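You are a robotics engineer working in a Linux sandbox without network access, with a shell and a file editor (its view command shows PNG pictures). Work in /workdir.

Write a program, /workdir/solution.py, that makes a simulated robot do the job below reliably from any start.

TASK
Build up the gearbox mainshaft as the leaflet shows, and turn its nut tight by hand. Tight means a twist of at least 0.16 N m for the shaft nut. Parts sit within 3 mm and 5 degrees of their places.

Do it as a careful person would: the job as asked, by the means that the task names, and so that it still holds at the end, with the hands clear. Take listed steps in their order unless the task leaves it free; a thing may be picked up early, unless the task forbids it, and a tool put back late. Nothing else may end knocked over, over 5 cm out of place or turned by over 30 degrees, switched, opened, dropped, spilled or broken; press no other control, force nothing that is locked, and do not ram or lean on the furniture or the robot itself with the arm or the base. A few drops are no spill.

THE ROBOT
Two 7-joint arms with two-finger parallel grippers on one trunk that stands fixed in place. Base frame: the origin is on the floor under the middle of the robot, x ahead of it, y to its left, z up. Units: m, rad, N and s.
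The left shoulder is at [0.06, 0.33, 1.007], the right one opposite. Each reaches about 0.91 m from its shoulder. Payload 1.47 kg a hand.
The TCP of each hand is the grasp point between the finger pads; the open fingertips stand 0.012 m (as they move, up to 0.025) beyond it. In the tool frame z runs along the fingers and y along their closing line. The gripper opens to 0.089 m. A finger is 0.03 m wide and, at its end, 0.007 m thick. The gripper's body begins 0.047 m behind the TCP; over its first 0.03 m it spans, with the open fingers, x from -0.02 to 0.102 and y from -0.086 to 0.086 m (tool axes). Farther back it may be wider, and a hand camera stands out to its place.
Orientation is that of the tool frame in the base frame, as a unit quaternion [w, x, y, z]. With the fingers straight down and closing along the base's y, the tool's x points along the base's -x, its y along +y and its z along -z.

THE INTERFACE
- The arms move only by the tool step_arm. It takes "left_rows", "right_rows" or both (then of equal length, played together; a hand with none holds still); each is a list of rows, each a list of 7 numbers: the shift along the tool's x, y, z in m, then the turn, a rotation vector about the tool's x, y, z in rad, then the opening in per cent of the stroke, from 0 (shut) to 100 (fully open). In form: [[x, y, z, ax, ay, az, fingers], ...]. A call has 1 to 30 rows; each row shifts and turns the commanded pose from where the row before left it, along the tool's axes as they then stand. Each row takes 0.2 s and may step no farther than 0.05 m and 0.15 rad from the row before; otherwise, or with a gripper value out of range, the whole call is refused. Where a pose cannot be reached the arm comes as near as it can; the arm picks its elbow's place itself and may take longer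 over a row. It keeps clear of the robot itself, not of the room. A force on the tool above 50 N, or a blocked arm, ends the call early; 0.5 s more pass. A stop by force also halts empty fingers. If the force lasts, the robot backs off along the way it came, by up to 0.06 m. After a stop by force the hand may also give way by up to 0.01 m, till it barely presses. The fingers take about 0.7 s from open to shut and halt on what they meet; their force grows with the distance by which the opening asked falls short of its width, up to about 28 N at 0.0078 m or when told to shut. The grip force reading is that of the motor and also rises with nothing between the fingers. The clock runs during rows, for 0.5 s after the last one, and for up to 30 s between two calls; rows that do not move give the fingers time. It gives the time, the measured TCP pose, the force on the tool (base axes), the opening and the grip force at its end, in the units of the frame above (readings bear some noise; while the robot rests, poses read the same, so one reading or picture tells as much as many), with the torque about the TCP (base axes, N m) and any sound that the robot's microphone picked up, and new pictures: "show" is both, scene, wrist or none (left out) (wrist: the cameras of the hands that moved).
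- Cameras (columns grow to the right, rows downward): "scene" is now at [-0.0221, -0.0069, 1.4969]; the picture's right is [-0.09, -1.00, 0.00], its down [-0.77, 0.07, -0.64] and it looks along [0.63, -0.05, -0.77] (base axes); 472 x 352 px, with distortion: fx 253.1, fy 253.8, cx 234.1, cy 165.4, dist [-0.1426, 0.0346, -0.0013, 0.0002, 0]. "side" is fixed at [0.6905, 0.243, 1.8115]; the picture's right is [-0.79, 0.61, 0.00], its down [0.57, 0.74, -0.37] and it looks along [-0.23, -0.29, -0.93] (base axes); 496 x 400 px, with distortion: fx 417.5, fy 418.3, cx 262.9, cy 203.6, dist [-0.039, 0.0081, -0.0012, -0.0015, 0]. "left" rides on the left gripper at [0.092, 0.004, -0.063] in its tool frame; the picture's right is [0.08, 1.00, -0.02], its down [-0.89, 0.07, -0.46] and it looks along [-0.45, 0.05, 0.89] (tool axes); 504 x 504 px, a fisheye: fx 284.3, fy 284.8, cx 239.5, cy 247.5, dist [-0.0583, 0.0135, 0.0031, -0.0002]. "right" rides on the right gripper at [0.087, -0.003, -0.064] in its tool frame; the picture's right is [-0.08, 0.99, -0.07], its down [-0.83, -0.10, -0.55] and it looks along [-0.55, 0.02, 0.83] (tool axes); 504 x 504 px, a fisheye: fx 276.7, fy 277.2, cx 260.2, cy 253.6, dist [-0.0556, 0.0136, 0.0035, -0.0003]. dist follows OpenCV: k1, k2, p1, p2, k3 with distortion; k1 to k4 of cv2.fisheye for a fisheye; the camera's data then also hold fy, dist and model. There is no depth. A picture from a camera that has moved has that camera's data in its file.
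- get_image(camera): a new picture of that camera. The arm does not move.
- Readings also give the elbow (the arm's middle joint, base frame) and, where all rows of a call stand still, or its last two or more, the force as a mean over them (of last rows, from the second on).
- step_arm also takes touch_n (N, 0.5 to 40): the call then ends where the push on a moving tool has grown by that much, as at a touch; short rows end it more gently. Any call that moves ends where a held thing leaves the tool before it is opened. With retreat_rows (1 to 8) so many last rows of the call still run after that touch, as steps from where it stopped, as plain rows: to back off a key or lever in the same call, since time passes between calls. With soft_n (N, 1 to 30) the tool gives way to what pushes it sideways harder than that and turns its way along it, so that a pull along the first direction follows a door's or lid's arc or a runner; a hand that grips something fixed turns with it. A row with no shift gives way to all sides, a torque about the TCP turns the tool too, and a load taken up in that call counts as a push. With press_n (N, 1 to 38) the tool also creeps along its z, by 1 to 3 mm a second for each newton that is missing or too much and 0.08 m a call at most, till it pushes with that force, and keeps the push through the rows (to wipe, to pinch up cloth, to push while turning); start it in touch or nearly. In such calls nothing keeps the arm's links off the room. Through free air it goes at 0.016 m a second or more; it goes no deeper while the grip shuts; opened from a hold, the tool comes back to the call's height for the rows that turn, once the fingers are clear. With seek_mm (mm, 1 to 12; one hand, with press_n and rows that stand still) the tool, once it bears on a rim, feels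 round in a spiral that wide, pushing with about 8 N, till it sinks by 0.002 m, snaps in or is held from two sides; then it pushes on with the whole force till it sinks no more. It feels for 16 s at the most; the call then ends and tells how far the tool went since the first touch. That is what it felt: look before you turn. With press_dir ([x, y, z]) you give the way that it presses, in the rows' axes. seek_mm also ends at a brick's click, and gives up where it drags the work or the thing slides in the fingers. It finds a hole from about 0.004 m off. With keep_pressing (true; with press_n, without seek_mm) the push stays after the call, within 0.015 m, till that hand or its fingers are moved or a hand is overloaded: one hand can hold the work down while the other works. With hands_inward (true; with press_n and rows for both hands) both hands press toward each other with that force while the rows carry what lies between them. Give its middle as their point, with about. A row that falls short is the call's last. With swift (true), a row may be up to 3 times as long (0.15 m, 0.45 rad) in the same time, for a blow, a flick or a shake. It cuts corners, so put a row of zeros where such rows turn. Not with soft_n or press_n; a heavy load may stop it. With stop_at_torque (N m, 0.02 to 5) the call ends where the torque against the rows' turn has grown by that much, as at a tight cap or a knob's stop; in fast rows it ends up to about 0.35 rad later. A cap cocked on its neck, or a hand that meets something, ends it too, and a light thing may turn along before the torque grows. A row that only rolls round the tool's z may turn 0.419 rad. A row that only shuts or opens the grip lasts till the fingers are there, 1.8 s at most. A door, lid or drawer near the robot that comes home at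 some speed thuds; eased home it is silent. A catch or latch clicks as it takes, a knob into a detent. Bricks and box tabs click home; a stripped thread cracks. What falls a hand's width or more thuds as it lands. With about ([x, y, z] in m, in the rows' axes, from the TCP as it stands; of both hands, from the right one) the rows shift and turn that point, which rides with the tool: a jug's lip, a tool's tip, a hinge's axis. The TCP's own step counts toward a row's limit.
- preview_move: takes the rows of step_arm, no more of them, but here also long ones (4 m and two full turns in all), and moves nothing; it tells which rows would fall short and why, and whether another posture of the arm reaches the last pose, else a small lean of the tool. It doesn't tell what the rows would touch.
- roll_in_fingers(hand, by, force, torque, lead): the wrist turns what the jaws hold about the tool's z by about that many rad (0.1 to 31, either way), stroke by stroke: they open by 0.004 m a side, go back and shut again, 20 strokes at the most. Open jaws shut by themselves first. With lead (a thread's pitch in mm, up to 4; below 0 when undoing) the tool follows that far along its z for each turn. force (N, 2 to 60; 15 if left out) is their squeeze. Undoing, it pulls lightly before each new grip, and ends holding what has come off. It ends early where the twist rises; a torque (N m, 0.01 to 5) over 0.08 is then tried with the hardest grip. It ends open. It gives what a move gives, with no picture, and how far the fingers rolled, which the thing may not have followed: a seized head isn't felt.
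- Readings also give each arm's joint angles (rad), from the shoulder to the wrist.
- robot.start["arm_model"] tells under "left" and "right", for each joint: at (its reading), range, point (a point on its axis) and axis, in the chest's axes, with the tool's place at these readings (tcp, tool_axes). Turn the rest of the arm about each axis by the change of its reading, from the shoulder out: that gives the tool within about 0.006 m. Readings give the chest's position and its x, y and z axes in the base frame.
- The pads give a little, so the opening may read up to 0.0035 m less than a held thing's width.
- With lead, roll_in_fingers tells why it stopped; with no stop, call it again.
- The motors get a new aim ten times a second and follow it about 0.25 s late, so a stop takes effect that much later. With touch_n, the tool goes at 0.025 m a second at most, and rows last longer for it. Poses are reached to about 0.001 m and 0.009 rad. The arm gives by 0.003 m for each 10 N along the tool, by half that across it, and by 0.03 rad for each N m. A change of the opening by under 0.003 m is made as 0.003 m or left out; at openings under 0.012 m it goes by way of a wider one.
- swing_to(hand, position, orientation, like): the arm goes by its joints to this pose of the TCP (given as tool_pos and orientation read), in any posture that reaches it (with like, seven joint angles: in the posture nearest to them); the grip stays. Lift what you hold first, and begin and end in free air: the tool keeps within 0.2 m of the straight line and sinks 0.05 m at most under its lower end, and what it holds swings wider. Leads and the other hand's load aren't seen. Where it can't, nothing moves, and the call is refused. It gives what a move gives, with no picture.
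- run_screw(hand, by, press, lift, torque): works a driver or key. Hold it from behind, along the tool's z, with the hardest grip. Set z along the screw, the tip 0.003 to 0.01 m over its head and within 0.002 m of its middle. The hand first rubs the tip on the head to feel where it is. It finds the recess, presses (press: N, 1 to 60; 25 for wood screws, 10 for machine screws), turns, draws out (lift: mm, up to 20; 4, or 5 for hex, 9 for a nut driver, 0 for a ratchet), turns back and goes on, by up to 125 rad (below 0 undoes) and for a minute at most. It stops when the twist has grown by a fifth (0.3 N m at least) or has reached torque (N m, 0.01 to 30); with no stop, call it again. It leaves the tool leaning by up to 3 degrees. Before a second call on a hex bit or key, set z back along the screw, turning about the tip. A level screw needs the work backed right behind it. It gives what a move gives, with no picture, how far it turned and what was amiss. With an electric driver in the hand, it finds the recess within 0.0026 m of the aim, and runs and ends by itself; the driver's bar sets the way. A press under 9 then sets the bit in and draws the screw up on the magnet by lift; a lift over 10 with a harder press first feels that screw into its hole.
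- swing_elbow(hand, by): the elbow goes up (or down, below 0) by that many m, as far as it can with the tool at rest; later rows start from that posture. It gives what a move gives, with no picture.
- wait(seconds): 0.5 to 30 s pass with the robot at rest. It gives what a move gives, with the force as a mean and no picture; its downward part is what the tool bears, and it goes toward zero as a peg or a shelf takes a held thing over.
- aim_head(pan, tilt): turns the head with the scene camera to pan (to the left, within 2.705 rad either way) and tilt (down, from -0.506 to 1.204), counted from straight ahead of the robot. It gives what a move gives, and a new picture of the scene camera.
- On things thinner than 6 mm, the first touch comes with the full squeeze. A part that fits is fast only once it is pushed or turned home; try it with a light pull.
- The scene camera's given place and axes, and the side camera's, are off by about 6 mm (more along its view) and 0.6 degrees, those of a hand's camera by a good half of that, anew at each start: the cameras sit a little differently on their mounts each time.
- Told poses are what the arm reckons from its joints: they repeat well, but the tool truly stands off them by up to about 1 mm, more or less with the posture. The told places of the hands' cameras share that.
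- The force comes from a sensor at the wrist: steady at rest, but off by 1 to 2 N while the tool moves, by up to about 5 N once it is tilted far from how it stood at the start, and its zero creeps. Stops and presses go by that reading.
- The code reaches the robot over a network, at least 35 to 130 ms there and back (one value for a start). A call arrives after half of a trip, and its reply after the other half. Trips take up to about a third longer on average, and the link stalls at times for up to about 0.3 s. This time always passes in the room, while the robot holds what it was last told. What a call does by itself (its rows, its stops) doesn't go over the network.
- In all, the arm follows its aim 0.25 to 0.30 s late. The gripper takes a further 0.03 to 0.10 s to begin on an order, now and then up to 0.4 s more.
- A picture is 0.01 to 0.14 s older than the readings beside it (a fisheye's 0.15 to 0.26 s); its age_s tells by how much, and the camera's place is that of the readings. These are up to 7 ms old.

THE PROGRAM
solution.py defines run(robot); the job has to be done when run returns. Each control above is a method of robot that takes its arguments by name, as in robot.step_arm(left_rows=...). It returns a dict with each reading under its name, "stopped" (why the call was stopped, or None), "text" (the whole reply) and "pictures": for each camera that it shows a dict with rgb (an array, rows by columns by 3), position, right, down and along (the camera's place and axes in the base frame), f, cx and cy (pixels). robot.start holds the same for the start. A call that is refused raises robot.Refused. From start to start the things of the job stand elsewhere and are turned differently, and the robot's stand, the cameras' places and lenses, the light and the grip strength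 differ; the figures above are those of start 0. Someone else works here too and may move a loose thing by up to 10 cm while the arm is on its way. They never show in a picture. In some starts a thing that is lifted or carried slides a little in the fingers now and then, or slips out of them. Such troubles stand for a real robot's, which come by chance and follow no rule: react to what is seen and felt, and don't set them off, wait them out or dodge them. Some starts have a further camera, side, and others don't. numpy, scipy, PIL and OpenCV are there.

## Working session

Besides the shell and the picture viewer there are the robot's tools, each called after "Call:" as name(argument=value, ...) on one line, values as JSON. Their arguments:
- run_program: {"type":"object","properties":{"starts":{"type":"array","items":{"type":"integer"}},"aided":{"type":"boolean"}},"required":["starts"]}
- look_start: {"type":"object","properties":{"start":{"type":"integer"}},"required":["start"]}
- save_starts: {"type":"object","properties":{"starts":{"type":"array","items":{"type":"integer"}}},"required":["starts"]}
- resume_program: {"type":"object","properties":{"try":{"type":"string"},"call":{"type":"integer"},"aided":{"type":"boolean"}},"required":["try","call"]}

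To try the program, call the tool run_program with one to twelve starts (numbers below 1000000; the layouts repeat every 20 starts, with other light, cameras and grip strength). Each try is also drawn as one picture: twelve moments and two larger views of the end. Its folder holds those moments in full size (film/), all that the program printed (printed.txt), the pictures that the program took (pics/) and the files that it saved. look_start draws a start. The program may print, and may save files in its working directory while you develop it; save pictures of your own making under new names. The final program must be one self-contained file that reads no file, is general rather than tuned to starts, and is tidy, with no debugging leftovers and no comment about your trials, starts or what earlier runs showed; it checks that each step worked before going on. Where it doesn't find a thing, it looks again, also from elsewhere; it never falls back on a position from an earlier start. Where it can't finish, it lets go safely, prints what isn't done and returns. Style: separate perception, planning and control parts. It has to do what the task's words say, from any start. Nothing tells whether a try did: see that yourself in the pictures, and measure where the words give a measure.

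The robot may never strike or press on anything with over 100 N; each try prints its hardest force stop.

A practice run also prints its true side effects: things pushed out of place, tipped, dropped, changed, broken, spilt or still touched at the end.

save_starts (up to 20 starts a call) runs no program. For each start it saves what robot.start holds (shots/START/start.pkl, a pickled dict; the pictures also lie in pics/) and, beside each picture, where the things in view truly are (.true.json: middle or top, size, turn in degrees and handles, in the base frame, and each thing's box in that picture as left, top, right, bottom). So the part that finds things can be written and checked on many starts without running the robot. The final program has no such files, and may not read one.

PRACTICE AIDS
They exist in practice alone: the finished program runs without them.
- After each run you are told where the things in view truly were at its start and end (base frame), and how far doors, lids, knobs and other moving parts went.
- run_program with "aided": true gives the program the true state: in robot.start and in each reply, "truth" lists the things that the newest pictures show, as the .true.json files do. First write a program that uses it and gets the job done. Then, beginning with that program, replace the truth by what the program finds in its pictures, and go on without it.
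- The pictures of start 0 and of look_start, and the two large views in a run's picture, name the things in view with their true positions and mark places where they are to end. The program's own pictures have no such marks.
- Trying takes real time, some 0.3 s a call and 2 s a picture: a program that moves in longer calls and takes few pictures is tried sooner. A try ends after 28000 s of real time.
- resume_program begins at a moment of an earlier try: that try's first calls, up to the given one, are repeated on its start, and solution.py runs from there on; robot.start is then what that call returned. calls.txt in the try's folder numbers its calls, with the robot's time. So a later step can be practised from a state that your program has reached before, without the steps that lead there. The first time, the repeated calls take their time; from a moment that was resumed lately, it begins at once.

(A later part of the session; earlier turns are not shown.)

```bash
cd /workdir && cat src/b_camera.py src/c_fit.py src/e_cal.py
```

```text
# ======================================================================================
# Perception
# ======================================================================================

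FINE = (1.3, 1.3, 0.7, 0.7)     # blurs in pixels
COARSE_TO_FINE = (3.0, 3.0, 2.0, 2.0, *FINE, 0.7, 0.7)
ALIKE = 0.35                    # least likeness at which a part counts as found


def doubled_slopes(image):
    """Gradients as squared complex numbers, so that both sides of an edge count alike."""
    return sum((cv2.Sobel(plane, -1, 1, 0) + 1j * cv2.Sobel(plane, -1, 0, 1)) ** 2
               for plane in np.moveaxis(image, 2, 0)) / 48


class View:
    """A picture with its camera; a hand's picture also knows the tool's pose and opening."""

    def __init__(self, picture, tool=None, opening=None):
        self.rgb = np.ascontiguousarray(picture["rgb"])
        axes = np.array([picture["right"], picture["down"], picture["along"]], float).T
        self.eye = self.told = Pose(np.array(picture["position"], float), turn(turn_vector(axes)))
        self.focal = np.array([picture["f"], picture.get("fy", picture["f"])])
        self.middle = np.array([picture["cx"], picture["cy"]])
        self.dist = np.array(picture.get("dist", np.zeros(5)), float)
        self.fisheye = picture.get("model") == "fisheye"
        self.tool, self.opening = tool, opening

    def correct(self, lens):
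        """Apply the camera's true pose, given in the axes of its told one."""
        self.eye = self.told @ lens
        return self

    def project(self, points):
        x, y, z = np.moveaxis(self.eye.inner(points), -1, 0)
        k = self.dist
        if self.fisheye:
            off_axis = np.hypot(x, y) + 1e-12
            angle = np.arctan2(off_axis, z)
            gain = angle * np.polyval([*k[3::-1], 1.0], angle ** 2) / off_axis
            u, v = x * gain, y * gain
        else:
            x, y = x / np.maximum(z, 1e-3), y / np.maximum(z, 1e-3)
            rr = x * x + y * y
            gain = np.polyval([k[4], k[1], k[0], 1.0], rr)
            u = x * gain + 2 * k[2] * x * y + k[3] * (rr + 2 * x * x)
            v = y * gain + 2 * k[3] * x * y + k[2] * (rr + 2 * y * y)
        return np.stack([u, v], -1) * self.focal + self.middle

    @staticmethod
    def _read(image, pixels):
        grid = pixels.astype(np.float32).reshape(-1, pixels.shape[-2], 2)
        values = cv2.remap(image, grid, None, cv2.INTER_LINEAR)
        return values.reshape(pixels.shape[:-1] + image.shape[2:])

    def colours(self, points):
        """Logarithm of red, green and blue where the points appear."""
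        return np.log(self._read(self.rgb, self.project(points)).astype(np.float32) + 10)

    def shows(self, points, screens=()):
        """Which points are inside the picture, and behind neither a screen nor the own hand."""
        pixels = self.project(points)
        seen = ((pixels > 3) & (pixels < np.array(self.rgb.shape[1::-1]) - 4)).all(-1)
        seen &= unit(self.eye.inner(points))[..., 2] > np.cos(0.98)
        if self.tool is not None:
            start = self.tool.inner(self.eye.at)
            rays = self.tool.inner(points) - start + 1e-12
            for low, high in hand_boxes(self.opening):
                a, b = (low - start) / rays, (high - start) / rays
                enter, leave = np.minimum(a, b).max(-1), np.maximum(a, b).min(-1)
                seen &= (enter > np.minimum(leave, 1.0)) | (leave < 0)
        for screen in screens:
            seen[seen] = ~screen.hides(points[seen], self.eye.at)
        return seen

    def edges(self):
        """Thin edges at twice the resolution, as byte vectors of twice their normal's angle."""
        image = cv2.resize(np.log(self.rgb + np.float32(25)), None, fx=2, fy=2, interpolation=cv2.INTER_CUBIC)
        slopes = doubled_slopes(cv2.GaussianBlur(image, (0, 0), 1.2, dst=image))
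        power, angle = abs(slopes), np.angle(slopes) / 2
        v, u = np.indices(power.shape, np.float32, sparse=True)
        slopes *= 127 / (power + 0.025 ** 2)
        for way in (1, -1):
            slopes *= power >= cv2.remap(power, u + way * np.cos(angle), v + way * np.sin(angle), cv2.INTER_LINEAR)
        return np.dstack([slopes.real.astype(np.int8), slopes.imag.astype(np.int8)])

    def edge_directions(self, points, tangents):
        along = self.project(points + 1e-4 * tangents) - self.project(points)
        doubled = 2 * np.arctan2(along[..., 1], along[..., 0])
        return -np.stack([np.cos(doubled), np.sin(doubled)], -1)

    def support(self, points, directions, blur):
        """Near 1 where an edge of that direction runs through a point, near 0 by chance."""
        pixels = self.project(points) * 2 + 0.5
        spots, size = pixels.reshape(-1, 2).T, np.array(self.edges.shape[1::-1])
        low = np.clip([row.min() - 6 * blur for row in spots], 0, size - 1).astype(int)
        high = np.clip([row.max() + 6 * blur + 2 for row in spots], low + 1, size).astype(int)
        patch = self.edges[low[1]:high[1], low[0]:high[0]] * np.float32(5 * blur / 127)
        found = self._read(cv2.GaussianBlur(patch, (0, 0), 2 * blur), pixels - low)
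        return np.clip((found * directions).sum(-1), -1.0, 1.0)


def maximise(score, guess, spread, blurs=COARSE_TO_FINE, samples=200):
    """Cross-entropy search; score(trials, blur) rates many rows of parameters at once."""
    random = np.random.default_rng(0)
    best, scatter = np.array(guess, float), np.diag(spread)
    for blur in blurs:
        trials = best + random.standard_normal((samples, len(best))) @ scatter.T
        trials[0] = best
        elite = trials[np.argsort(score(trials, blur))[-samples // 8:]] - best
        scatter = np.linalg.cholesky(elite.T @ elite / len(elite) + np.diag(spread) ** 2 * 1e-4)
        best = best + elite.mean(0)
    return best, float(score(best[None], blurs[-1])[0])


def straight_edges(lines, count=12):
    """Points and tangents along straight lines given by their ends."""
    lines = np.array(lines, float)
    points = np.linspace(lines[:, 0], lines[:, 1], count, axis=1).reshape(-1, 3)
    return points, np.repeat(unit(lines[:, 1] - lines[:, 0]), count, axis=0)


def shift_lens(lens, views):
    """Correct the place of a hand's camera by the edges of its own empty fingers."""
    outlines = []
    for view in views:
        lines = FINGER_EDGES + [0.0, view.opening / 2, finger_reach(view.opening)]
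        points, tangents = straight_edges(view.tool.outer(np.vstack([lines, lines * [1, -1, 1]])))
        outlines.append((view.correct(lens), points, view.edge_directions(points, tangents)))

    def score(shifts, blur):
        return np.mean([view.support(points - shifts[:, None] @ view.eye.axes.T, directions, blur).mean(1)
                        for view, points, directions in outlines], 0)

    return lens @ Pose(maximise(score, np.zeros(3), np.full(3, 5 * MM), samples=1500)[0])


def ground_plan(middle, half_sizes, step):
    """A level grid of points round the middle; rows run along x and columns along y."""
    x, y = np.meshgrid(*(np.arange(-half, half, step) for half in half_sizes), indexing="ij")
    return np.stack([x, y, 0 * x], -1) + middle


def blueness(views, grid):
    """How much bluer than the bench each point of a ground plan looks, over all views."""
    total, count = 0.0, 0
    for view in views:
        seen = view.shows(grid)
        blue = view.colours(grid) @ [-0.5, -0.5, 1.0]
        if seen.any():
            total = total + seen * np.clip(blue - np.percentile(blue[seen], 60), 0.0, 0.4)
            count = count + seen
    return total / np.maximum(count, 1)


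def spot_stand(views):
    """Rough place of the stand, by its blue base plate; None if there is none to see."""
    step = 4 * MM
    grid = ground_plan([0.6, 0.0, BENCH_HEIGHT + PLATE[2] / 2], (0.35, 0.55), step)
    blue = blueness(views, grid)
    size = int(2 * PLATE[0] / step)
    patch = cv2.blur(blue, (size, size)) - cv2.blur(blue, (2 * size, 2 * size))
    return grid.reshape(-1, 3)[patch.argmax()] if patch.max() > 0.06 else None


def fit(thing, views, shift, scale=1e-7, tilt=1e-7, reach=0.0, screens=(), blurs=COARSE_TO_FINE, samples=120):
    """Lay a thing's outline on the edges in the views; gives it moved, and its support.

    shift, scale and tilt say how far off it may be after a level search as wide as reach.
    screens are things that may cover it.
    """
    outlines = []
    for view in views:
        points, tangents = thing.outline(view.eye.at)
        seen = view.shows(points, screens)
        if seen.mean() > 0.25:
            outlines.append((view, points[seen] - thing.at, view.edge_directions(points, tangents)[seen],
                             seen.mean() / np.sum((view.eye.at - thing.at) ** 2)))
    if not outlines:
        return thing, 0.0

    def score(trials, blur):
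        maps = turn(trials[:, 4:] @ np.eye(2, 3)).transpose(0, 2, 1) * (1 + trials[:, 3, None, None])
        return np.average([view.support(thing.at + trials[:, None, :3] + points @ maps, directions, blur).mean(1)
                           for view, points, directions, _ in outlines], 0, [o[-1] for o in outlines])

    spread = [*np.maximum(shift, 1e-7), scale, tilt, tilt]
    guesses = ground_plan(np.zeros(3), (reach + 1e-7,) * 2, 1.5 * MM).reshape(-1, 3) @ np.eye(3, 6)
    best, support = maximise(score, guesses[score(guesses, blurs[0]).argmax()], spread, blurs, samples)
    pose = Pose(thing.at + best[:3], turn([*best[4:], 0.0]) @ thing.pose.axes)
    return Thing(thing.shape, pose, thing.scale * (1 + best[3])), support


def find_plate(views, near):
    """Pose of the stand's base plate, its x axis pointing away from the robot."""
    grid = ground_plan(near, (0.12, 0.12), MM)
    mask = (cv2.blur(blueness(views, grid), (3, 3)) > 0.15).astype(np.uint8)
    patches = cv2.findContours(cv2.morphologyEx(mask, cv2.MORPH_OPEN, np.ones((7, 7))),
                               cv2.RETR_EXTERNAL, cv2.CHAIN_APPROX_NONE)[0]
    if not patches:
        return None
    (column, row), _, angle = cv2.minAreaRect(max(patches, key=cv2.contourArea))
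    return Pose(grid[round(row), round(column)], turn(np.radians((45 - angle) % 90 - 45) * UP))


def find_leaflet(views, plate):
    """Points all over the bright sheet that leans behind the stand."""
    slope = np.array([np.cos(LEAFLET_SLOPE), 0.0, np.sin(LEAFLET_SLOPE)])
    corners = [(0.1, 1, 0), (0, 1, 0), (0, 0, 0), (0, -1, 0), (0.1, -1, 0)]
    border, tangents = straight_edges(list(zip(corners, corners[1:])))
    inward = np.cross(UP, tangents)

    def on_sheet(trials, spots, inset=(0.0, 0.0)):
        x, y, skew, half_width = trials.T[..., None]
        up, across = spots[:, 0] + inset[0], spots[:, 1] * half_width + inset[1]
        return plate.outer(np.stack([x + skew * across, y + across, 0 * across], -1) + up[:, None] * slope)

    guess = np.array([0.11, 0.0, 0.0, 0.21])
    seen = [view.shows(on_sheet(guess[None], border)) for view in views]

    def score(trials, blur):
        inside, outside = (on_sheet(trials, border, way * blur * 4 * MM * inward.T) for way in (1, -1))
        return sum((np.clip((view.colours(inside) - view.colours(outside))[..., 0], -0.5, 0.5) * shown).mean(1)
                   for view, shown in zip(views, seen))

    best = maximise(score, guess, [0.03, 0.04, 0.06, 0.02], (8, 8, 5, 5) + COARSE_TO_FINE)[0]
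    spots = np.array(list(itertools.product(np.arange(0, 1.6 * best[3], 12 * MM), np.linspace(-1.02, 1.02, 40))))
    return on_sheet(best[None], spots)[0]


def turn_lens(lens, views, bench):
    """Turn a hand's camera about its fingertips till its sightings of each thing meet."""
    sightings = []
    for thing in [*bench.loose, replace(bench.shaft, shape=SHAFT_END)]:
        mark, screens = 0.85 * thing.height * UP, [] if bench.on_shaft(thing) else bench.built
        fits = [(view, *fit(thing, [view], (MM, MM, 0), reach=6 * MM, screens=screens, blurs=2 * FINE, samples=60))
                for view in views if view.shows(thing.skin(), screens).mean() > 0.9
                and np.linalg.norm(view.eye.at - thing.at) < 0.5]
        rays = [(view.eye, unit(view.eye.inner(seen.at + mark))) for view, seen, support in fits if support > 0.25]
        if len(rays) > 1:
            sightings.append(rays)
    tips = views[0].eye.inner(views[0].tool.at)

    def about_tips(twist):
        return Pose(tips - turn(twist) @ tips, turn(twist))

    def misses(twist):
        errors = [0.2 * twist]
        for rays in sightings:
            eyes = np.array([(eye @ about_tips(twist)).at for eye, _ in rays])
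            lines = np.array([eye.axes @ turn(twist) @ ray for eye, ray in rays])
            across = np.eye(3) - lines[:, :, None] * lines[:, None]
            meeting = np.linalg.solve(across.sum(0), np.einsum("nij,nj->i", across, eyes))
            errors.append((unit(meeting - eyes) - lines).ravel())
        return np.concatenate(errors)

    twist = least_squares(misses, np.zeros(3), loss="cauchy", f_scale=0.003).x
    return shift_lens(lens @ about_tips(twist), views[::2])
```

```bash
cd /workdir && cat src/m_plan.py src/p_control.py
```

```text
# ======================================================================================
# Planning
# ======================================================================================

CRUISE = 0.215          # TCP height over the bench that clears the shaft with any part held
SPARE = 14 * MM         # how much wider than a part the fingers open for it
DRAG = 60 * MM          # how far a part is drawn out of a tight place
HEADINGS = np.arange(-np.pi, np.pi, np.pi / 18)
LEANS = (0.0, 0.3, 0.63)
TOPPLE = -1.3           # the lean that tips a part, taken at full lean, past its edge
EASY_JOINTS = np.array([(-2.8, 2.8), (-1.8, 1.8), (-2.8, 2.8), (0.65, 2.75), (-2.0, 2.0), (0.3, 2.9), (-2.85, 2.85)])


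class Arm:
    """Kinematics of one arm: which ways it can go, and in how easy a posture."""

    def __init__(self, start, side):
        model = start["arm_model"][side]
        chest = Pose(np.array(start["chest position"]), np.array(start["chest axes"]).T)
        self.side, self.sign = side, SIDES[side]
        self.zero, self.limits = np.array(model["at"]), np.array(model["range"])
        self.pivots = chest.outer(model["point"])
        self.hinges = unit(np.array(model["axis"]) @ chest.axes.T)
        self.tool = chest @ Pose(np.array(model["tcp"]), np.array(model["tool_axes"]).T)
        self.home = Pose(np.array([0.34, 0.55 * self.sign, 1.06]), attitude(1.3 * self.sign))
        self.home_joints = self.follow(np.array([[-0.5, -0.4, 0.0, 2.1, 0.0, 1.3, -2.4]]), [[self.home] * 6])[0][0]

    def _forward(self, joints):
        turns = turn((self.hinges * (joints - self.zero)[..., None]).reshape(-1, 3))
        axes, shift, pivots, hinges = np.eye(3)[None], np.zeros((len(joints), 3)), [], []
        for pivot, hinge, step in zip(self.pivots, self.hinges, turns.reshape(-1, 7, 3, 3).swapaxes(0, 1)):
            pivots.append(axes @ pivot + shift)
            axes = axes @ step
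            hinges.append(axes @ hinge)
            shift = pivots[-1] - axes @ pivot
        return axes @ self.tool.at + shift, axes @ self.tool.axes, np.stack(pivots, 1), np.stack(hinges, 1)

    def follow(self, joints, ways, bench=None):
        """Joints at the ends of equally long ways, and the least margin met on each, in rad."""
        joints, ease = np.broadcast_to(joints, (len(ways), 7)), np.inf
        for poses in zip(*ways):
            places, attitudes = np.array([p.at for p in poses]), np.array([p.axes for p in poses])
            for _ in range(3):
                at, axes, pivots, hinges = self._forward(joints)
                error = np.hstack([places - at, turn_vector(attitudes @ axes.swapaxes(1, 2))])
                rates = np.dstack([np.cross(hinges, at[:, None] - pivots), hinges])
                step = rates @ np.linalg.solve(rates.swapaxes(1, 2) @ rates + 1e-5 * np.eye(6), error[..., None])
                joints = joints + np.clip(step[..., 0], -0.5, 0.5)
            margins = np.minimum(joints - EASY_JOINTS[:, 0], EASY_JOINTS[:, 1] - joints).min(1)
            off_shoulder = 5 * (apart(pivots[:, 5], pivots[:, 0]) - 0.18)
            off_other_arm = 3 * (0.27 + self.sign * np.array([at[:, 1], pivots[:, 5, 1]])).min(0)
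            arrived = np.where(np.linalg.norm(error, axis=1) < 0.005, 1.0, -1.0)
            ease = np.minimum(ease, np.min([margins, off_shoulder, off_other_arm, arrived], 0))
            if bench:
                forearm = pivots[:, 5:6] + self.sign * FOREARM @ hinges[:, 4:6]
                ease = np.minimum(ease, 4 * (bench.headroom(forearm).min(1) - 0.07))
        return joints, ease

    def _bearing(self, pose):
        """Heading and lean; the heading counts from the last joint's gap, facing the shoulder."""
        heading = np.arctan2(-pose.axes[0, 1], pose.axes[1, 1])
        outward = np.arctan2(*(pose.at - self.pivots[0])[1::-1])
        return (outward + (heading - outward) % (self.sign * 2 * np.pi),
                np.arctan2(-pose.axes[2, 0], -pose.axes[2, 2]))

    def across(self, start, goal, count=None):
        """Poses on the straight way, with the wrist turning the way round that it can."""
        ends = np.array([[*pose.at, *self._bearing(pose)] for pose in (start, goal)])
        change = ends[1] - ends[0]
        count = count or int(max(np.linalg.norm(change[:3]) / 0.03, np.linalg.norm(change[3:]) / 0.13)) + 1
        return [Pose(row[:3], attitude(*row[3:])) for row in np.linspace(*ends, count + 1)[1:]]


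def vantage(arm, joints, start, spot, twist, lean):
    """A pose for a look at the bench: at the spot, or as near to it as the arm gets with ease."""
    outward = unit((spot - arm.pivots[0]) * [1, 1, 0])
    axes = attitude(np.arctan2(outward[1], outward[0]) + arm.sign * twist, lean)
    poses = [Pose(spot - retreat * outward, axes) for retreat in np.arange(0.0, 0.3, 0.02)]
    ease = arm.follow(joints, [arm.across(start, pose, 14) for pose in poses])[1]
    return poses[np.argmax(np.minimum(ease, 0.05).round(2))]


def poke(place, heading, lean, opening, offset):
    """The tool's pose with the fingers' lowest corner at an offset (ahead, left, up) from a place."""
    axes = attitude(heading, lean)
    return Pose(place + turn(heading * UP) @ offset - axes @ [np.copysign(PAD, lean), 0.0, finger_reach(opening)], axes)


def grasp(part, heading, lean):
    """The tool's pose that holds a part.  At full lean the shaft passes in front of the palm."""
    depth = min(0.6 * part.height, 9 * MM)
    past_palm = 16.5 * MM + 35 * MM * np.cos(lean) - (PALM + finger_reach(2 * part.radius - MM)) * np.sin(lean)
    ahead = np.interp(lean, LEANS, [PAD, depth, max(past_palm, 0.65 * depth)])
    return poke(part.at, heading, lean, 2 * part.radius - MM, [-ahead, 0.0, part.shape.hold])


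def hook(part, heading, lean):
    """The tool's pose with a corner of the shut fingers in the mouth of a part's bore."""
    return poke(part.pose.outer(part.height * UP), heading, lean, 0.0, -3 * MM * UP)


def setting(held, spot, heading, lean):
    """The tool's pose that stands a held part, at whatever tilt it then has, on a spot."""
    tool = Pose(np.zeros(3), attitude(heading, lean))
    part = held.moved(tool)
    return tool.shifted(spot - [*part.at[:2], part.lowest])


def clearance(tool, opening, obstacles):
    """Least distance between the hand and any of the points, counted up to 20 mm."""
    boxes = np.vstack([hand_boxes(min(opening, STROKE)), CAMERA_BOXES])
    points = tool.inner(obstacles)
    points = points[((points > boxes.min((0, 1)) - 20 * MM) & (points < boxes.max((0, 1)) + 20 * MM)).all(1), None]
    outside = np.maximum(np.maximum(boxes[:, 0] - points, points - boxes[:, 1]), 0.0)
    return np.linalg.norm(outside, axis=-1).min(initial=20 * MM)


@dataclass(frozen=True)
class Stance:
    """A way for a hand to stand at a place, with its pose and joints straight above."""
    heading: float
    lean: float
    tool: Pose
    above: Pose
    joints: np.ndarray
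    cost: float


@dataclass(frozen=True)
class Carry:
    """How one hand brings a part to its target: held, or dragged over the bench."""
    side: str
    pick: Stance
    put: Stance
    target: Thing
    cost: float
    dragged: bool = False


def strain(ease):
    return max(0.0, 1 - ease / 0.15)


def easy_stances(arm, bench, pose_for, lean, opening, obstacles):
    """The best few stances among pose_for(heading, lean): roomy, near and easy on the joints."""
    tools = [pose_for(heading, lean) for heading in HEADINGS]
    options = [(heading, tool, tool.at_height(bench.height + CRUISE), room) for heading, tool in zip(HEADINGS, tools)
               if (room := clearance(tool, opening, obstacles)) > 2.5 * MM]
    if not options:
        return []
    joints, ease = arm.follow(arm.home_joints, [arm.across(arm.home, above, 14) for _, _, above, _ in options], bench)
    descents = [arm.across(above, tool, 4) for _, tool, above, _ in options]
    ease = np.minimum(ease, arm.follow(joints, descents, bench)[1])
    stances = [Stance(heading, lean, tool, above, angles,
                      max(0.0, 1 - room / (10 * MM)) + strain(margin) + 0.05 * abs(angles[6] - arm.home_joints[6])
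                      + max(0.0, apart(tool.at, arm.pivots[0]) - 0.55))
               for (heading, tool, above, room), angles, margin in zip(options, joints, ease) if margin > 0]
    return sorted(stances, key=lambda stance: stance.cost)[:8]


def join_stances(arm, bench, pairs, target):
    """The carries between those pairs of stances that the arm can go."""
    if not pairs:
        return []
    ways = [arm.across(pick.above, put.above, 14) + arm.across(put.above, put.tool, 4) for pick, put in pairs]
    joints, ease = arm.follow([pick.joints for pick, _ in pairs], ways, bench)
    return [Carry(arm.side, pick, put, target,
                  abs(pick.lean) + pick.cost + put.cost + strain(margin) + 0.1 * abs(angles[6] - pick.joints[6]))
            for (pick, put), angles, margin in zip(pairs, joints, ease) if margin > 0]


def cheapest(carries):
    return min(carries, key=lambda carry: carry.cost, default=None)


def plan_carry(arms, bench, part, target, topple=False):
    """The best way to bring a part to its target in one grip; None if there is none.

    With topple it arrives on its edge, tilted so far that it falls onto its other face.
    """
    onto_shaft = bench.on_shaft(target)
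    opening, obstacles = 2 * part.radius + SPARE, bench.obstacles(without=part)
    beneath = (apart(obstacles, target.at) < 45 * MM) & (obstacles[:, 2] < target.at[2] + 5 * MM) & onto_shaft
    leans = LEANS[-1:] if topple else LEANS[:1] if onto_shaft and part.shape is NUT else LEANS
    carries = []
    for lean, arm in itertools.product(leans, arms):
        if any(carry.cost < lean for carry in carries):
            break
        held = part.moved(grasp(part, 0.0, lean).inverse())
        puts = easy_stances(arm, bench, functools.partial(setting, held, target.at), TOPPLE if topple else lean,
                            opening, obstacles[~beneath])
        if bench.on_shaft(part):
            carries += join_stances(arm, bench, list(zip(puts, puts)), target)
        elif puts:
            picks = easy_stances(arm, bench, functools.partial(grasp, part), lean, opening, obstacles)
            carries += join_stances(arm, bench, list(itertools.product(picks, puts)), target)
    return cheapest(carries)


def free_spots(bench, part):
    """Places on the bench where the part could lie, the roomiest and most central first."""
    spots = bench.plate.outer(ground_plan([-0.04, 0.0, 0.0], (0.075, 0.33), 0.03).reshape(-1, 3))
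    room = bench.room(spots, part)
    order = np.argsort(0.1 * abs(spots[:, 1]) - np.minimum(room, 0.06))
    return [Thing(part.shape, Pose(spots[i]), part.scale) for i in order if room[i] > 15 * MM]


def plan_rest(arm, bench, held, lean):
    """The tool's pose that puts a held part back on the bench; None if there is none."""
    for spot in free_spots(bench, held):
        for stance in easy_stances(arm, bench, functools.partial(setting, held, spot.at), lean,
                                   2 * held.radius + SPARE, bench.obstacles()):
            return stance.tool
    return None


def plan_drag(arms, bench, part):
    """The best way to draw a part by its bore to where it has more room."""
    start = part.pose.at_height(bench.height).at
    shifts = np.linspace(0.2, 1.0, 5)[:, None] * circle(DRAG, 0.0, 24)[0][:, None]
    room = np.minimum(bench.room(start + shifts, part), 30 * MM)
    inside = bench.plate.inner(start + shifts[:, -1])[:, 0] > -0.16
    for way in sorted(np.flatnonzero(inside), key=lambda way: -room[way].mean() - room[way].min())[:4]:
        swept = (bench.obstacles(without=part) - np.linspace(0, shifts[way, -1], 4)[:, None]).reshape(-1, 3)
        target = Thing(part.shape, Pose(start + shifts[way, -1]), part.scale)
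        drags = [Carry(arm.side, stance, stance, target, 5 + stance.cost, dragged=True)
                 for arm, lean in itertools.product(arms, (0.55, -0.55))
                 for stance in easy_stances(arm, bench, functools.partial(hook, part), lean, 0.0, swept)]
        if drags:
            return cheapest(drags)
    return None


def plan_step(arms, bench, part):
    """The part's next move: to the shaft, onto its right face, or to a better place for these."""
    def direct(bench, part):
        if part.shape is part.shape.upright:
            return plan_carry(arms, bench, part, bench.seated(part.shape))
        return next(filter(None, (plan_carry(arms, bench, part, spot, topple=True)
                                  for spot in free_spots(bench, part)[:12:2])), None)

    def relay():
        rest = replace(bench, loose=[other for other in bench.loose if other is not part])
        for spot in free_spots(bench, part)[:24:2]:
            carry = plan_carry(arms, bench, part, spot)
            if carry and direct(rest, spot):
                return replace(carry, cost=carry.cost + 2)
        return None

    if bench.on_shaft(part):
        return direct(bench, part)
    return part.tilt < 0.1 and (direct(bench, part) or relay()) or plan_drag(arms, bench, part)


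# ======================================================================================
# Control
# ======================================================================================


class Trouble(Exception):
    """A step did not work."""


class Stuck(Exception):
    """The job cannot go on."""


class Hand:
    """Moves one hand, keeps track of its commanded pose and checks what it is told."""

    def __init__(self, robot, side):
        self.robot, self.side = robot, side
        self.arm = Arm(robot.start, side)
        self._take(robot.start)
        self.aim, self.asked_opening = self.pose, self.opening
        self.holding = 0.0      # the width of what it holds
        self.lens = shift_lens(Pose(np.zeros(3)), [View(robot.start["pictures"][side], self.pose, self.opening)])

    def _take(self, reply):
        def read(name):
            return np.array(reply[f"{self.side}_{name}"], float)

        self.reply = reply
        self.pose = Pose(read("tool_pos"), Rotation.from_quat(np.roll(read("orientation"), -1)).as_matrix())
        self.force, self.torque = read("contact_force"), read("wrist_torque")
        self.joints, self.opening = read("joint angles"), float(read("grip_width"))

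    def _call(self, control, **arguments):
        """Use a control that leaves the commanded pose where the hand ends."""
        try:
            self._take(control(**arguments))
        except self.robot.Refused as refusal:
            return f"refused: {refusal}"
        self.aim = self.pose
        if self.opening < self.holding - 4 * MM:
            self.holding = 0.0
            raise Trouble("it slipped out of the fingers")
        return self.reply["stopped"]

    def _play(self, poses, **options):
        """Go through the poses, one to a row; gives the reason if it was stopped."""
        fingers = float(np.clip(100 * self.asked_opening / STROKE, 0, 100))
        for first in range(0, len(poses), 30):
            way = [self.aim] + poses[first:first + 30]
            steps = [a.inverse() @ b for a, b in zip(way, way[1:])]
            rows = [[*step.at.tolist(), *turn_vector(step.axes).tolist(), fingers] for step in steps]
            stopped = self._call(self.robot.step_arm, **{f"{self.side}_rows": rows}, **options)
            if stopped:
                return stopped
            if "press_n" not in options:
                lag = way[-1].inverse() @ self.pose
                twist = turn_vector(lag.axes)
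                if np.linalg.norm(lag.at) > 6 * MM or np.linalg.norm(twist) > 0.04:
                    return "out of reach"
                self.aim = way[-1] @ Pose(0.4 * lag.at, turn(0.4 * twist))
        return None

    def move(self, poses):
        """Go through free air."""
        stopped = self._play(poses)
        if stopped:
            raise Trouble(f"the {self.side} hand did not arrive ({stopped})")

    def travel(self, goal):
        self.move(self.arm.across(self.aim, goal))

    def head_for(self, goal):
        """Go as near to the goal as the arm gets."""
        self._play(self.arm.across(self.aim, goal))

    def go_home(self):
        """From above the work to the robot's side, into the posture that plans start from."""
        home = self.arm.home
        self.head_for(home)
        if abs(self.joints - self.arm.home_joints).max() > 0.1:
            self._call(self.robot.swing_to, hand=self.side, position=home.at.tolist(),
                       orientation=np.roll(Rotation.from_matrix(home.axes).as_quat(), 1).tolist(),
                       like=self.arm.home_joints.tolist())

    def withdraw(self, height):
        """Rise to that height, straight up or else backward along the fingers, and go home."""
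        for way in (UP, self.aim.axes[:, 2]):
            if self.pose.at[2] < height - 5 * MM:
                self._play(self.aim.steps_to(self.aim.shifted(way * (height - self.aim.at[2]) / way[2]), 0.03))
        if self.pose.at[2] < height - 20 * MM:
            raise Stuck(f"the {self.side} hand cannot get clear")
        self.go_home()

    def view(self):
        """The picture of the last reply, from where the camera truly sits."""
        return View(self.reply["pictures"][self.side], self.pose, self.opening).correct(self.lens)

    def look(self):
        self._play([self.aim], show="wrist")
        return self.view()

    def go_straight(self, goal, stride=0.03):
        self.move(self.aim.steps_to(goal, stride))

    def feel_down(self, height, force=4.0, stride=3 * MM):
        """Sink to that TCP height; tells whether something was touched before."""
        line = self.aim
        stopped = self._play(line.steps_to(line.at_height(height), stride), touch_n=force)
        if stopped and "row's line" in stopped:
            self.aim = line.at_height(self.pose.at[2])
        return bool(stopped)

    def _bear_down(self, poses, force, **options):
        """Press down on the way; a stop by touch then lets off the push, which would else remain."""
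        self._play(poses, press_n=force, press_dir=(-UP @ self.aim.axes).tolist(), **options)
        self.feel_down(self.aim.at[2] - 3 * MM, force=1.0, stride=MM)

    def seek(self):
        """Feel round in a spiral till the held part sinks."""
        self._bear_down([self.aim] * 2, 6.0, seek_mm=4.0)

    def wiggle(self, axis):
        """Press the held part down while turning it to and fro about an upright axis."""
        angles = 0.12 * np.sin(np.linspace(0, 4 * np.pi, 21))
        self._bear_down([Pose(axis, turn(angle * UP)) @ Pose(-axis) @ self.aim for angle in angles], 8.0)

    def sweep(self, goal):
        """Go slowly to the goal while pressing down lightly."""
        self._bear_down(self.aim.steps_to(goal, 2.2 * MM), 3.0)

    def open(self, width):
        self.holding, self.asked_opening = 0.0, min(width, STROKE)
        self._play([self.aim])

    def grip(self, width):
        """Shut the fingers with their full force on something that wide."""
        self.asked_opening = width - 12 * MM
        self._play([self.aim] * 2)
        if abs(self.opening - width) > 3 * MM:
            raise Trouble("the fingers did not close on it")
        self.holding = self.opening

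    def screw(self, angle, torque):
        """Roll the nut in the fingers; gives how far, and whether that torque stopped it."""
        self.holding = 0.0
        stopped = self._call(self.robot.roll_in_fingers, hand=self.side, by=angle,
                             lead=float(np.copysign(PITCH / MM, angle)), torque=torque)
        self.asked_opening = self.opening
        return self.reply.get("fingers rolled", 0.0), "rose to the torque" in (stopped or "")
```

```bash
cd /workdir/dev && cat S.py debug.py stage2.py stage1.py ed.py; cat t35.py
```

```text
import glob as _g,sys as _s
for _f in sorted(_g.glob('/workdir/src/[a-y]*.py')): exec(compile(open(_f).read(),_f,'exec'))
np.set_printoptions(precision=2,suppress=True,linewidth=170)
import pickle,time
from mont import mont
from viz import crop
from data import load,STARTS
def toolpose(d,side):
    q=d[side+'_orientation'];return Pose(np.array(d[side+'_tool_pos']),Rotation.from_quat([*q[1:],q[0]]).as_matrix())
def startviews(d):
    V=[View(d['pictures']['scene'])]
    for side in SIDES:
        v=View(d['pictures'][side],toolpose(d,side),d[side+'_grip_width']);v.correct(shift_lens(Pose(np.zeros(3)),[v]));V.append(v)
    return V
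import os
SHAPES={s.name:s for s in LEAFLET_ORDER}
NOM={'large bearing':50.4,'large gear':75.95,'synchro ring':50.4,'synchro hub':56.25,'medium gear':55.55,'bronze spacer':33.9,'small gear':44.95,'small bearing':40.7,'shaft nut':34.15}
def runlog(name):
    return pickle.load(open(_g.glob(f'/workdir/runs/{name}/log.pkl')[0],'rb'))
def logviews(L,full=True):
    V=[]
    for i,(n,kw,r) in enumerate(L):
        for s in SIDES:
            if s in (r.get('pictures') or {}) and s+'_tool_pos' in r:
                v=View(r['pictures'][s],toolpose(r,s),r[s+'_grip_width']);v.side=s;v.truth=r.get('truth');v.call=i;v.shut=i>0 and kw[s+'_rows'][-1][6]==0;V.append(v)
    for s in SIDES:
        vs=[v for v in V if v.side==s];lens=shift_lens(Pose(np.zeros(3)),vs[:1])
        for v in vs: v.correct(lens);v.lens=lens
    return V
def trueshaft(L):
    P=things(L[0][2]['truth']);c=np.mean([t['centre'] for t in L[-1][2]['truth'] if t['name'] in NOM],0)
    return Thing(SHAFT,Pose(np.array([c[0],c[1],P[0].at[2]])),P[0].scale)
AIDED=['012_start2']+['013_start%d'%s for s in(0,4,6,15,16,18)]
def things(T):
    T=[t for t in T if t['name'] in NOM]
    k=sum(t['size'][0] for t in T)*1e3/sum(NOM[t['name']] for t in T)
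    z=np.mean([t['centre'][2]-SHAPES[t['name']].height*k/2 for t in T])
    return [Thing(SHAPES[t['name']],Pose(np.array([*t['centre'][:2],z])),k) for t in T]
def show(v,th,half=None,size=300,pts=True,gamma=0.7):
    c=th.pose.outer([0,0,th.height/2]);half=int(280*(half or max(th.radius,th.height/2)*1.35)/np.linalg.norm(c-v.eye.at))
    return crop(v,c,half,size/(2*half+1),[(th.outline(v.eye.at)[0],(255,0,0))] if pts else [],gamma)
def old_views():
    L=pickle.load(open('/workdir/runs/006_start0/log.pkl','rb'));d,T=load(0);V=[]
    lens={s:lens_offset(View(d['pictures'][s],toolpose(d,s),d[s+'_grip_width']))[0] for s in SIDES}
    for l in L:
        v=View(l[1],Pose(l[2],l[3]),l[5]);v.eye=v.eye.shifted(l[3]@lens[l[4]]);v.side=l[4];v.tag=l[0];V.append(v)
    return V
def hough(pairs,rs,zs,blur=0.7,n=48):
    H=np.zeros((len(zs),len(rs)));W=H+0
    U,T=circle(1,0,n)
    P=rs[None,:,None,None]*U+zs[:,None,None,None]*UP
    for th,v in pairs:
        Q=th.pose.outer(P*th.scale);seen=v.shows(Q)&~th.hides(Q,v.eye.at)
        H+=(v.support(Q,v.edge_directions(Q,T),blur)*seen).sum(-1);W+=seen.sum(-1)
    return H/(W+0.05*n*len(pairs)),W/n/len(pairs)
def houghpic(H,rs,zs,k):
    im=cv2.applyColorMap(np.clip(H*330,0,255).astype(np.uint8)[::-1],cv2.COLORMAP_INFERNO)[...,::-1]
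    im=cv2.resize(im,None,fx=k,fy=k,interpolation=cv2.INTER_NEAREST)
    for i,r in enumerate(rs*1e3):
        if abs(r/5-round(r/5))<1e-3: im[::4,i*k+k//2]=200;cv2.putText(im,'%d'%round(r),(i*k,im.shape[0]-4),0,.4,(0,255,0))
    for i,z in enumerate(zs[::-1]*1e3):
        if abs(z/5-round(z/5))<1e-3: im[i*k+k//2,::4]=200;cv2.putText(im,'%d'%round(z),(0,i*k),0,.4,(0,255,0))
    return im
def peaks(H,W,rs,zs,th=0.25):
    from scipy.ndimage import maximum_filter
    return [(round(rs[j]*1e3,2).item(),round(zs[i]*1e3,2).item(),round(H[i,j],2).item(),round(W[i,j],1).item()) for i,j in zip(*np.nonzero((H==maximum_filter(H,7))&(H>th)))]
def resting(V,sh,maxd=0.33):
    """(thing, view) for parts lying on the bench, by truth"""
    out=[]
    for v in V:
        for t in v.truth or []:
            if t['name'] in NOM and t['tilt']==0 and abs(t['foot_top_z'][0]-sh.at[2])<0.002:
                th=Thing(SHAPES[t['name']],Pose(np.array([*t['centre'][:2],sh.at[2]])),sh.scale)
                if np.linalg.norm(th.at-v.eye.at)<maxd and v.shows(th.skin()).mean()>0.6 and not sh.hides(th.skin(),v.eye.at).any() and (not v.shut or apart(th.at,v.tool.at)<.03): out.append((th,v))
    return out

SURVEYS=AIDED+sorted(os.path.basename(f) for f in _g.glob('/workdir/runs/014_*'))
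def surveyed(name,full=0):
    L=runlog(name);V=logviews(L,full);n=7 if name>'014' else 6
    VV={s:[v for v in V if v.side==s][1:n] for s in SIDES};vs=VV['left']+VV['right']
    P=things(L[0][2]['truth']);f='/workdir/dev/cache_%s.pkl'%name
    if os.path.exists(f): pa,px,lf,sa=pickle.load(open(f,'rb'))
    else:
        plate=find_plate(vs,spot_stand(vs)).at_height(P[0].at[2])
        sa=fit(Thing(SHAFT,Pose(plate.at),P[0].scale),vs,[.004,.004,0],blurs=(6,6,4,4)+COARSE_TO_FINE)[0].at
        pa,px=plate.at,plate.axes;lf=find_leaflet(vs,Pose(sa,px));pickle.dump((pa,px,lf,sa),open(f,'wb'))
    return L,VV,vs,Bench(Pose(sa,px),lf,Thing(SHAFT,Pose(sa),P[0].scale),P)

def staged(name):
    import re
    L=runlog(name);d=pickle.load(open(f'/workdir/runs/{name}/bench.pkl','rb'))
    calls=[int(x) for x in re.findall(r'SURVEY (\d+)',open(f'/workdir/runs/{name}/out.txt').read())]
    V=[]
    for i,(n,kw,r) in enumerate(L):
        for s in SIDES:
            if i and s in (r.get('pictures') or {}):
                v=View(r['pictures'][s],toolpose(r,s),r[s+'_grip_width']).correct(Pose(*d['lens'][s]));v.side=s;v.truth=r.get('truth');v.call=i;V.append(v)
    plate=Pose(*d['plate']);b=Bench(plate,d['leaflet'],Thing(SHAFT,Pose(plate.at),d['scale']),[Thing(SHAPES[n],Pose(a),d['scale']) for n,a in d['loose']])
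    return L,V,calls,b


# ---- practice wrapper
import pickle as _pk, traceback as _tb, time as _tm
class _Spy:
    def __init__(s, robot):
        s._r = robot; s.start = robot.start; s.Refused = robot.Refused; s.log = [("start", {}, robot.start)]
    def __getattr__(s, name):
        f = getattr(s._r, name)
        def g(**kw):
            r = f(**kw); s.log.append((name, kw, r))
            if r.get("stopped") and "as much as was asked" not in r["stopped"]: print("      [%d %.0fs] %s" % (len(s.log) - 1, r.get("clock", 0), r["stopped"][:110]), r.get("fingers rolled", ""))
            elif "fingers rolled" in r: print("      [%d] rolled" % (len(s.log) - 1), r["fingers rolled"])
            if "sound" in r["text"] or "heard" in r["text"]: print("      [%d]" % (len(s.log) - 1), [l for l in r["text"].split("\n") if "sound" in l or "heard" in l])
            return r
        return g
_run = run
_out = open("out.txt", "w"); _print = print
def print(*a):
    _print(*[round(float(x), 2) if isinstance(x, (float, np.floating)) else x for x in a], file=_out, flush=True)
    if isinstance(a[0], str) and ("looking again" in a[0] or a[0].startswith(("Stopped", "The main"))): _print(*a)
np.set_printoptions(precision=1, suppress=True, linewidth=170)
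def _H(hand): return turn(hand.arm._bearing(hand.pose)[0] * UP)
def report(tag, hand, part, *more):
    e = part.pose.outer(part.height / 2 * UP)
    t = min([t for t in hand.reply.get("truth") or [] if t["name"] == part.shape.name], key=lambda t: np.linalg.norm(t["centre"] - e), default=None)
    print("    %s[%d]" % (tag, len(SPY.log) - 1), *(["TRUE", (t["centre"] - e) @ _H(hand) * 1e3, t["tilt"], "|"] if t else []), *more)
def inhand(hand, part):
    v = hand.look(); a, s = fit(part, [v], np.full(3, 1.5 * MM), tilt=0.03)
    return "inhand %s %s %.2f" % ((a.at - part.at) @ _H(hand) * 1e3, np.degrees(turn_vector(a.pose.axes @ part.pose.axes.T) @ _H(hand))[:2], s)
def overshaft(hand, part, bench, off):
    sh = replace(bench.shaft, shape=SHAFT_END, pose=bench.shaft.pose.shifted(off)); a, s = fit(sh, [hand.view()], (MM, MM, 0), screens=[part, *bench.stack])
    return "%s %.2f" % ((a.at - sh.at) @ _H(hand) * 1e3, s)
def run(robot):
    global SPY
    SPY = _Spy(robot)
    try: _run(SPY)
    except Exception: _print(_tb.format_exc()[-900:])
    print("calls", len(SPY.log), "clock", [l[2]["clock"] for l in SPY.log if "clock" in l[2]][-1], "cpu", round(_tm.process_time()))
    _pk.dump(SPY.log, open("log.pkl", "wb"))

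# ---- staging: odd poses
def odd_poses(job, rng, count):
    global TOPPLE
    b = job.bench; arms = [h.arm for h in job.hands.values()]
    parts = [b.loose[i] for i in rng.permutation(len(b.loose))]; bases = parts[count:]
    for part, mode in zip(parts[:count], ["plate", "edge", "part", "plate", "part", "edge"]):
        for _ in range(12):
            if mode == "edge":
                TOPPLE = -0.94; carry = plan_carry(arms, b, part, free_spots(b, part)[rng.integers(20)], topple=True); TOPPLE = -1.3
            else:
                a = rng.uniform(0, 6.28); d = np.array([np.cos(a), np.sin(a), 0])
                if mode == "plate":
                    r = min(abs(PLATE[:2] / d[:2])) + part.radius * rng.uniform(-0.7, 0.7)
                    if r < 0.03 + part.radius: carry = None; continue
                    at = b.plate.outer(r * d + 0.016 * UP)
                else:
                    base = bases[rng.integers(len(bases))]; at = base.at + d * (base.radius + part.radius * rng.uniform(-0.7, 0.7)) + (base.height + MM) * UP
                carry = plan_carry(arms, b, part, Thing(part.shape, Pose(at), part.scale))
            if carry: break
        if carry is None: print("no plan", part.shape.name); continue
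        try: job.perform(part, carry)
        except Trouble as t: print("trouble", t)
        b.loose.append(carry.target)
def _stage(robot):
    job = Job(robot); job.explore(); b = job.bench
    odd_poses(job, np.random.default_rng(int(b.shaft.at[0] * 1e6)), 6)
    print("SURVEY", len(SPY.log))
    job.tour(b.plate, OVER_BENCH + OVER_SHAFT); job.tour(b.plate, ELSEWHERE)
    _pk.dump(dict(lens={s: (h.lens.at, h.lens.axes) for s, h in job.hands.items()}, plate=(b.plate.at, b.plate.axes), leaflet=b.leaflet, scale=b.shaft.scale, loose=[(p.shape.name, p.at) for p in b.loose]), open("bench.pkl", "wb"))
_run = _stage

# ---- staging: lean some parts, survey; flip the asymmetric parts, survey, drag one
def _stage(robot):
    job = Job(robot); job.explore(); b = job.bench; arms = [h.arm for h in job.hands.values()]
    rng = np.random.default_rng(int(b.shaft.at[0] * 1e6))
    def do(part, carry):
        if carry is None: print("no plan", part.shape.name); return False
        try: job.perform(part, carry)
        except Trouble as t: print("trouble", t, "looking again")
        return True
    for part in [p for p in b.loose if p.shape in (LARGE_BEARING, SPACER)][:1] + [p for p in b.loose if p.shape in (HUB, RING, NUT)][:1]:
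        carry = plan_drag(arms, b, part)
        if do(part, carry): print("DRAGGED", part.at * 1e3, carry.target.at * 1e3); b.loose.append(carry.target)
    job.take_stock()
    for p in b.loose: print(p.shape.name, p.at * 1e3)
    for part in [p for p in b.loose if p.shape in (LARGE_GEAR, MEDIUM_GEAR, RING, NUT, SMALL_BEARING)]:
        carry = next(filter(None, (plan_carry(arms, b, part, spot, topple=True) for spot in free_spots(b, part)[:12:2])), None)
        if do(part, carry): b.loose.append(carry.target.moved(Pose(turn(carry.put.heading * UP) @ [part.radius, 0, 0])))
    print("SURVEY", len(SPY.log))
    job.tour(b.plate, OVER_BENCH + OVER_SHAFT + ELSEWHERE)
    _pk.dump(dict(lens={s: (h.lens.at, h.lens.axes) for s, h in job.hands.items()}, plate=(b.plate.at, b.plate.axes), leaflet=b.leaflet, scale=b.shaft.scale, loose=[(p.shape.name, p.at) for p in b.loose]), open("bench.pkl", "wb"))
_run = _stage
def sub(p,*pairs):
    p='/workdir/'+p;s=open(p).read()
    for a,b in pairs:
        assert s.count(a)==1,(p,a,s.count(a))
        s=s.replace(a,b)
    open(p,'w').write(s)
from S import *
U={u.name:u for u in UPTURNED};ims=[];P={}
for name in ['018_start4','018_start15','018_start18']:
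    L,V,calls,b=staged(name);vs=[v for v in V if v.call>calls[0]]
    T={(t['name'],tuple(t['centre'])):t for v in vs for t in v.truth or []}
    for t in T.values():
        if t['tilt']>0:
            sh=U.get(t['name'],SHAPES[t['name']]);th=Thing(sh,Pose(np.array([*t['centre'][:2],b.height])),b.shaft.scale)
            r=[identify(replace(th,shape=s),vs,b)[1] for s in (sh,sh.upright)]
            print(name,t['name'],t['tilt'],np.array(r))
            good=sorted([v for v in vs if v.shows(th.skin(),b.built).mean()>.9],key=lambda v:np.linalg.norm(v.eye.at-th.at))[:4]
            for k,v in enumerate(good):
                f=fit(th,[v],(MM,MM,0),reach=4*MM)[0];P.setdefault(sh,[]).append((f,v))
                if k in(0,2): ims.append(cv2.resize(show(v,f,size=240,pts=k==2),(240,240)))
while len(ims)%6: ims.append(ims[0]*0)
cv2.imwrite('o.png',np.vstack([np.hstack(ims[i:i+6]) for i in range(0,len(ims),6)])[...,::-1])
rs=np.arange(8,42,.25)*MM;zs=np.arange(-2,28,.25)*MM
for sh in UPTURNED:
    H,W=hough(P[sh],rs,zs);print(sh.name,peaks(H,W,rs,zs,.3))
    print([ (lambda p:(int(p[5:].argmax()+5),round(float(p[sh.teeth-1:sh.teeth+2].sum()/(p[5:].sum()+10)),2)))(abs(np.fft.rfft(v.colours(f.pose.outer(f.scale*circle(*sh.pitch_circle,192)[0])).mean(1)))**2) for f,v in P[sh]])
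```

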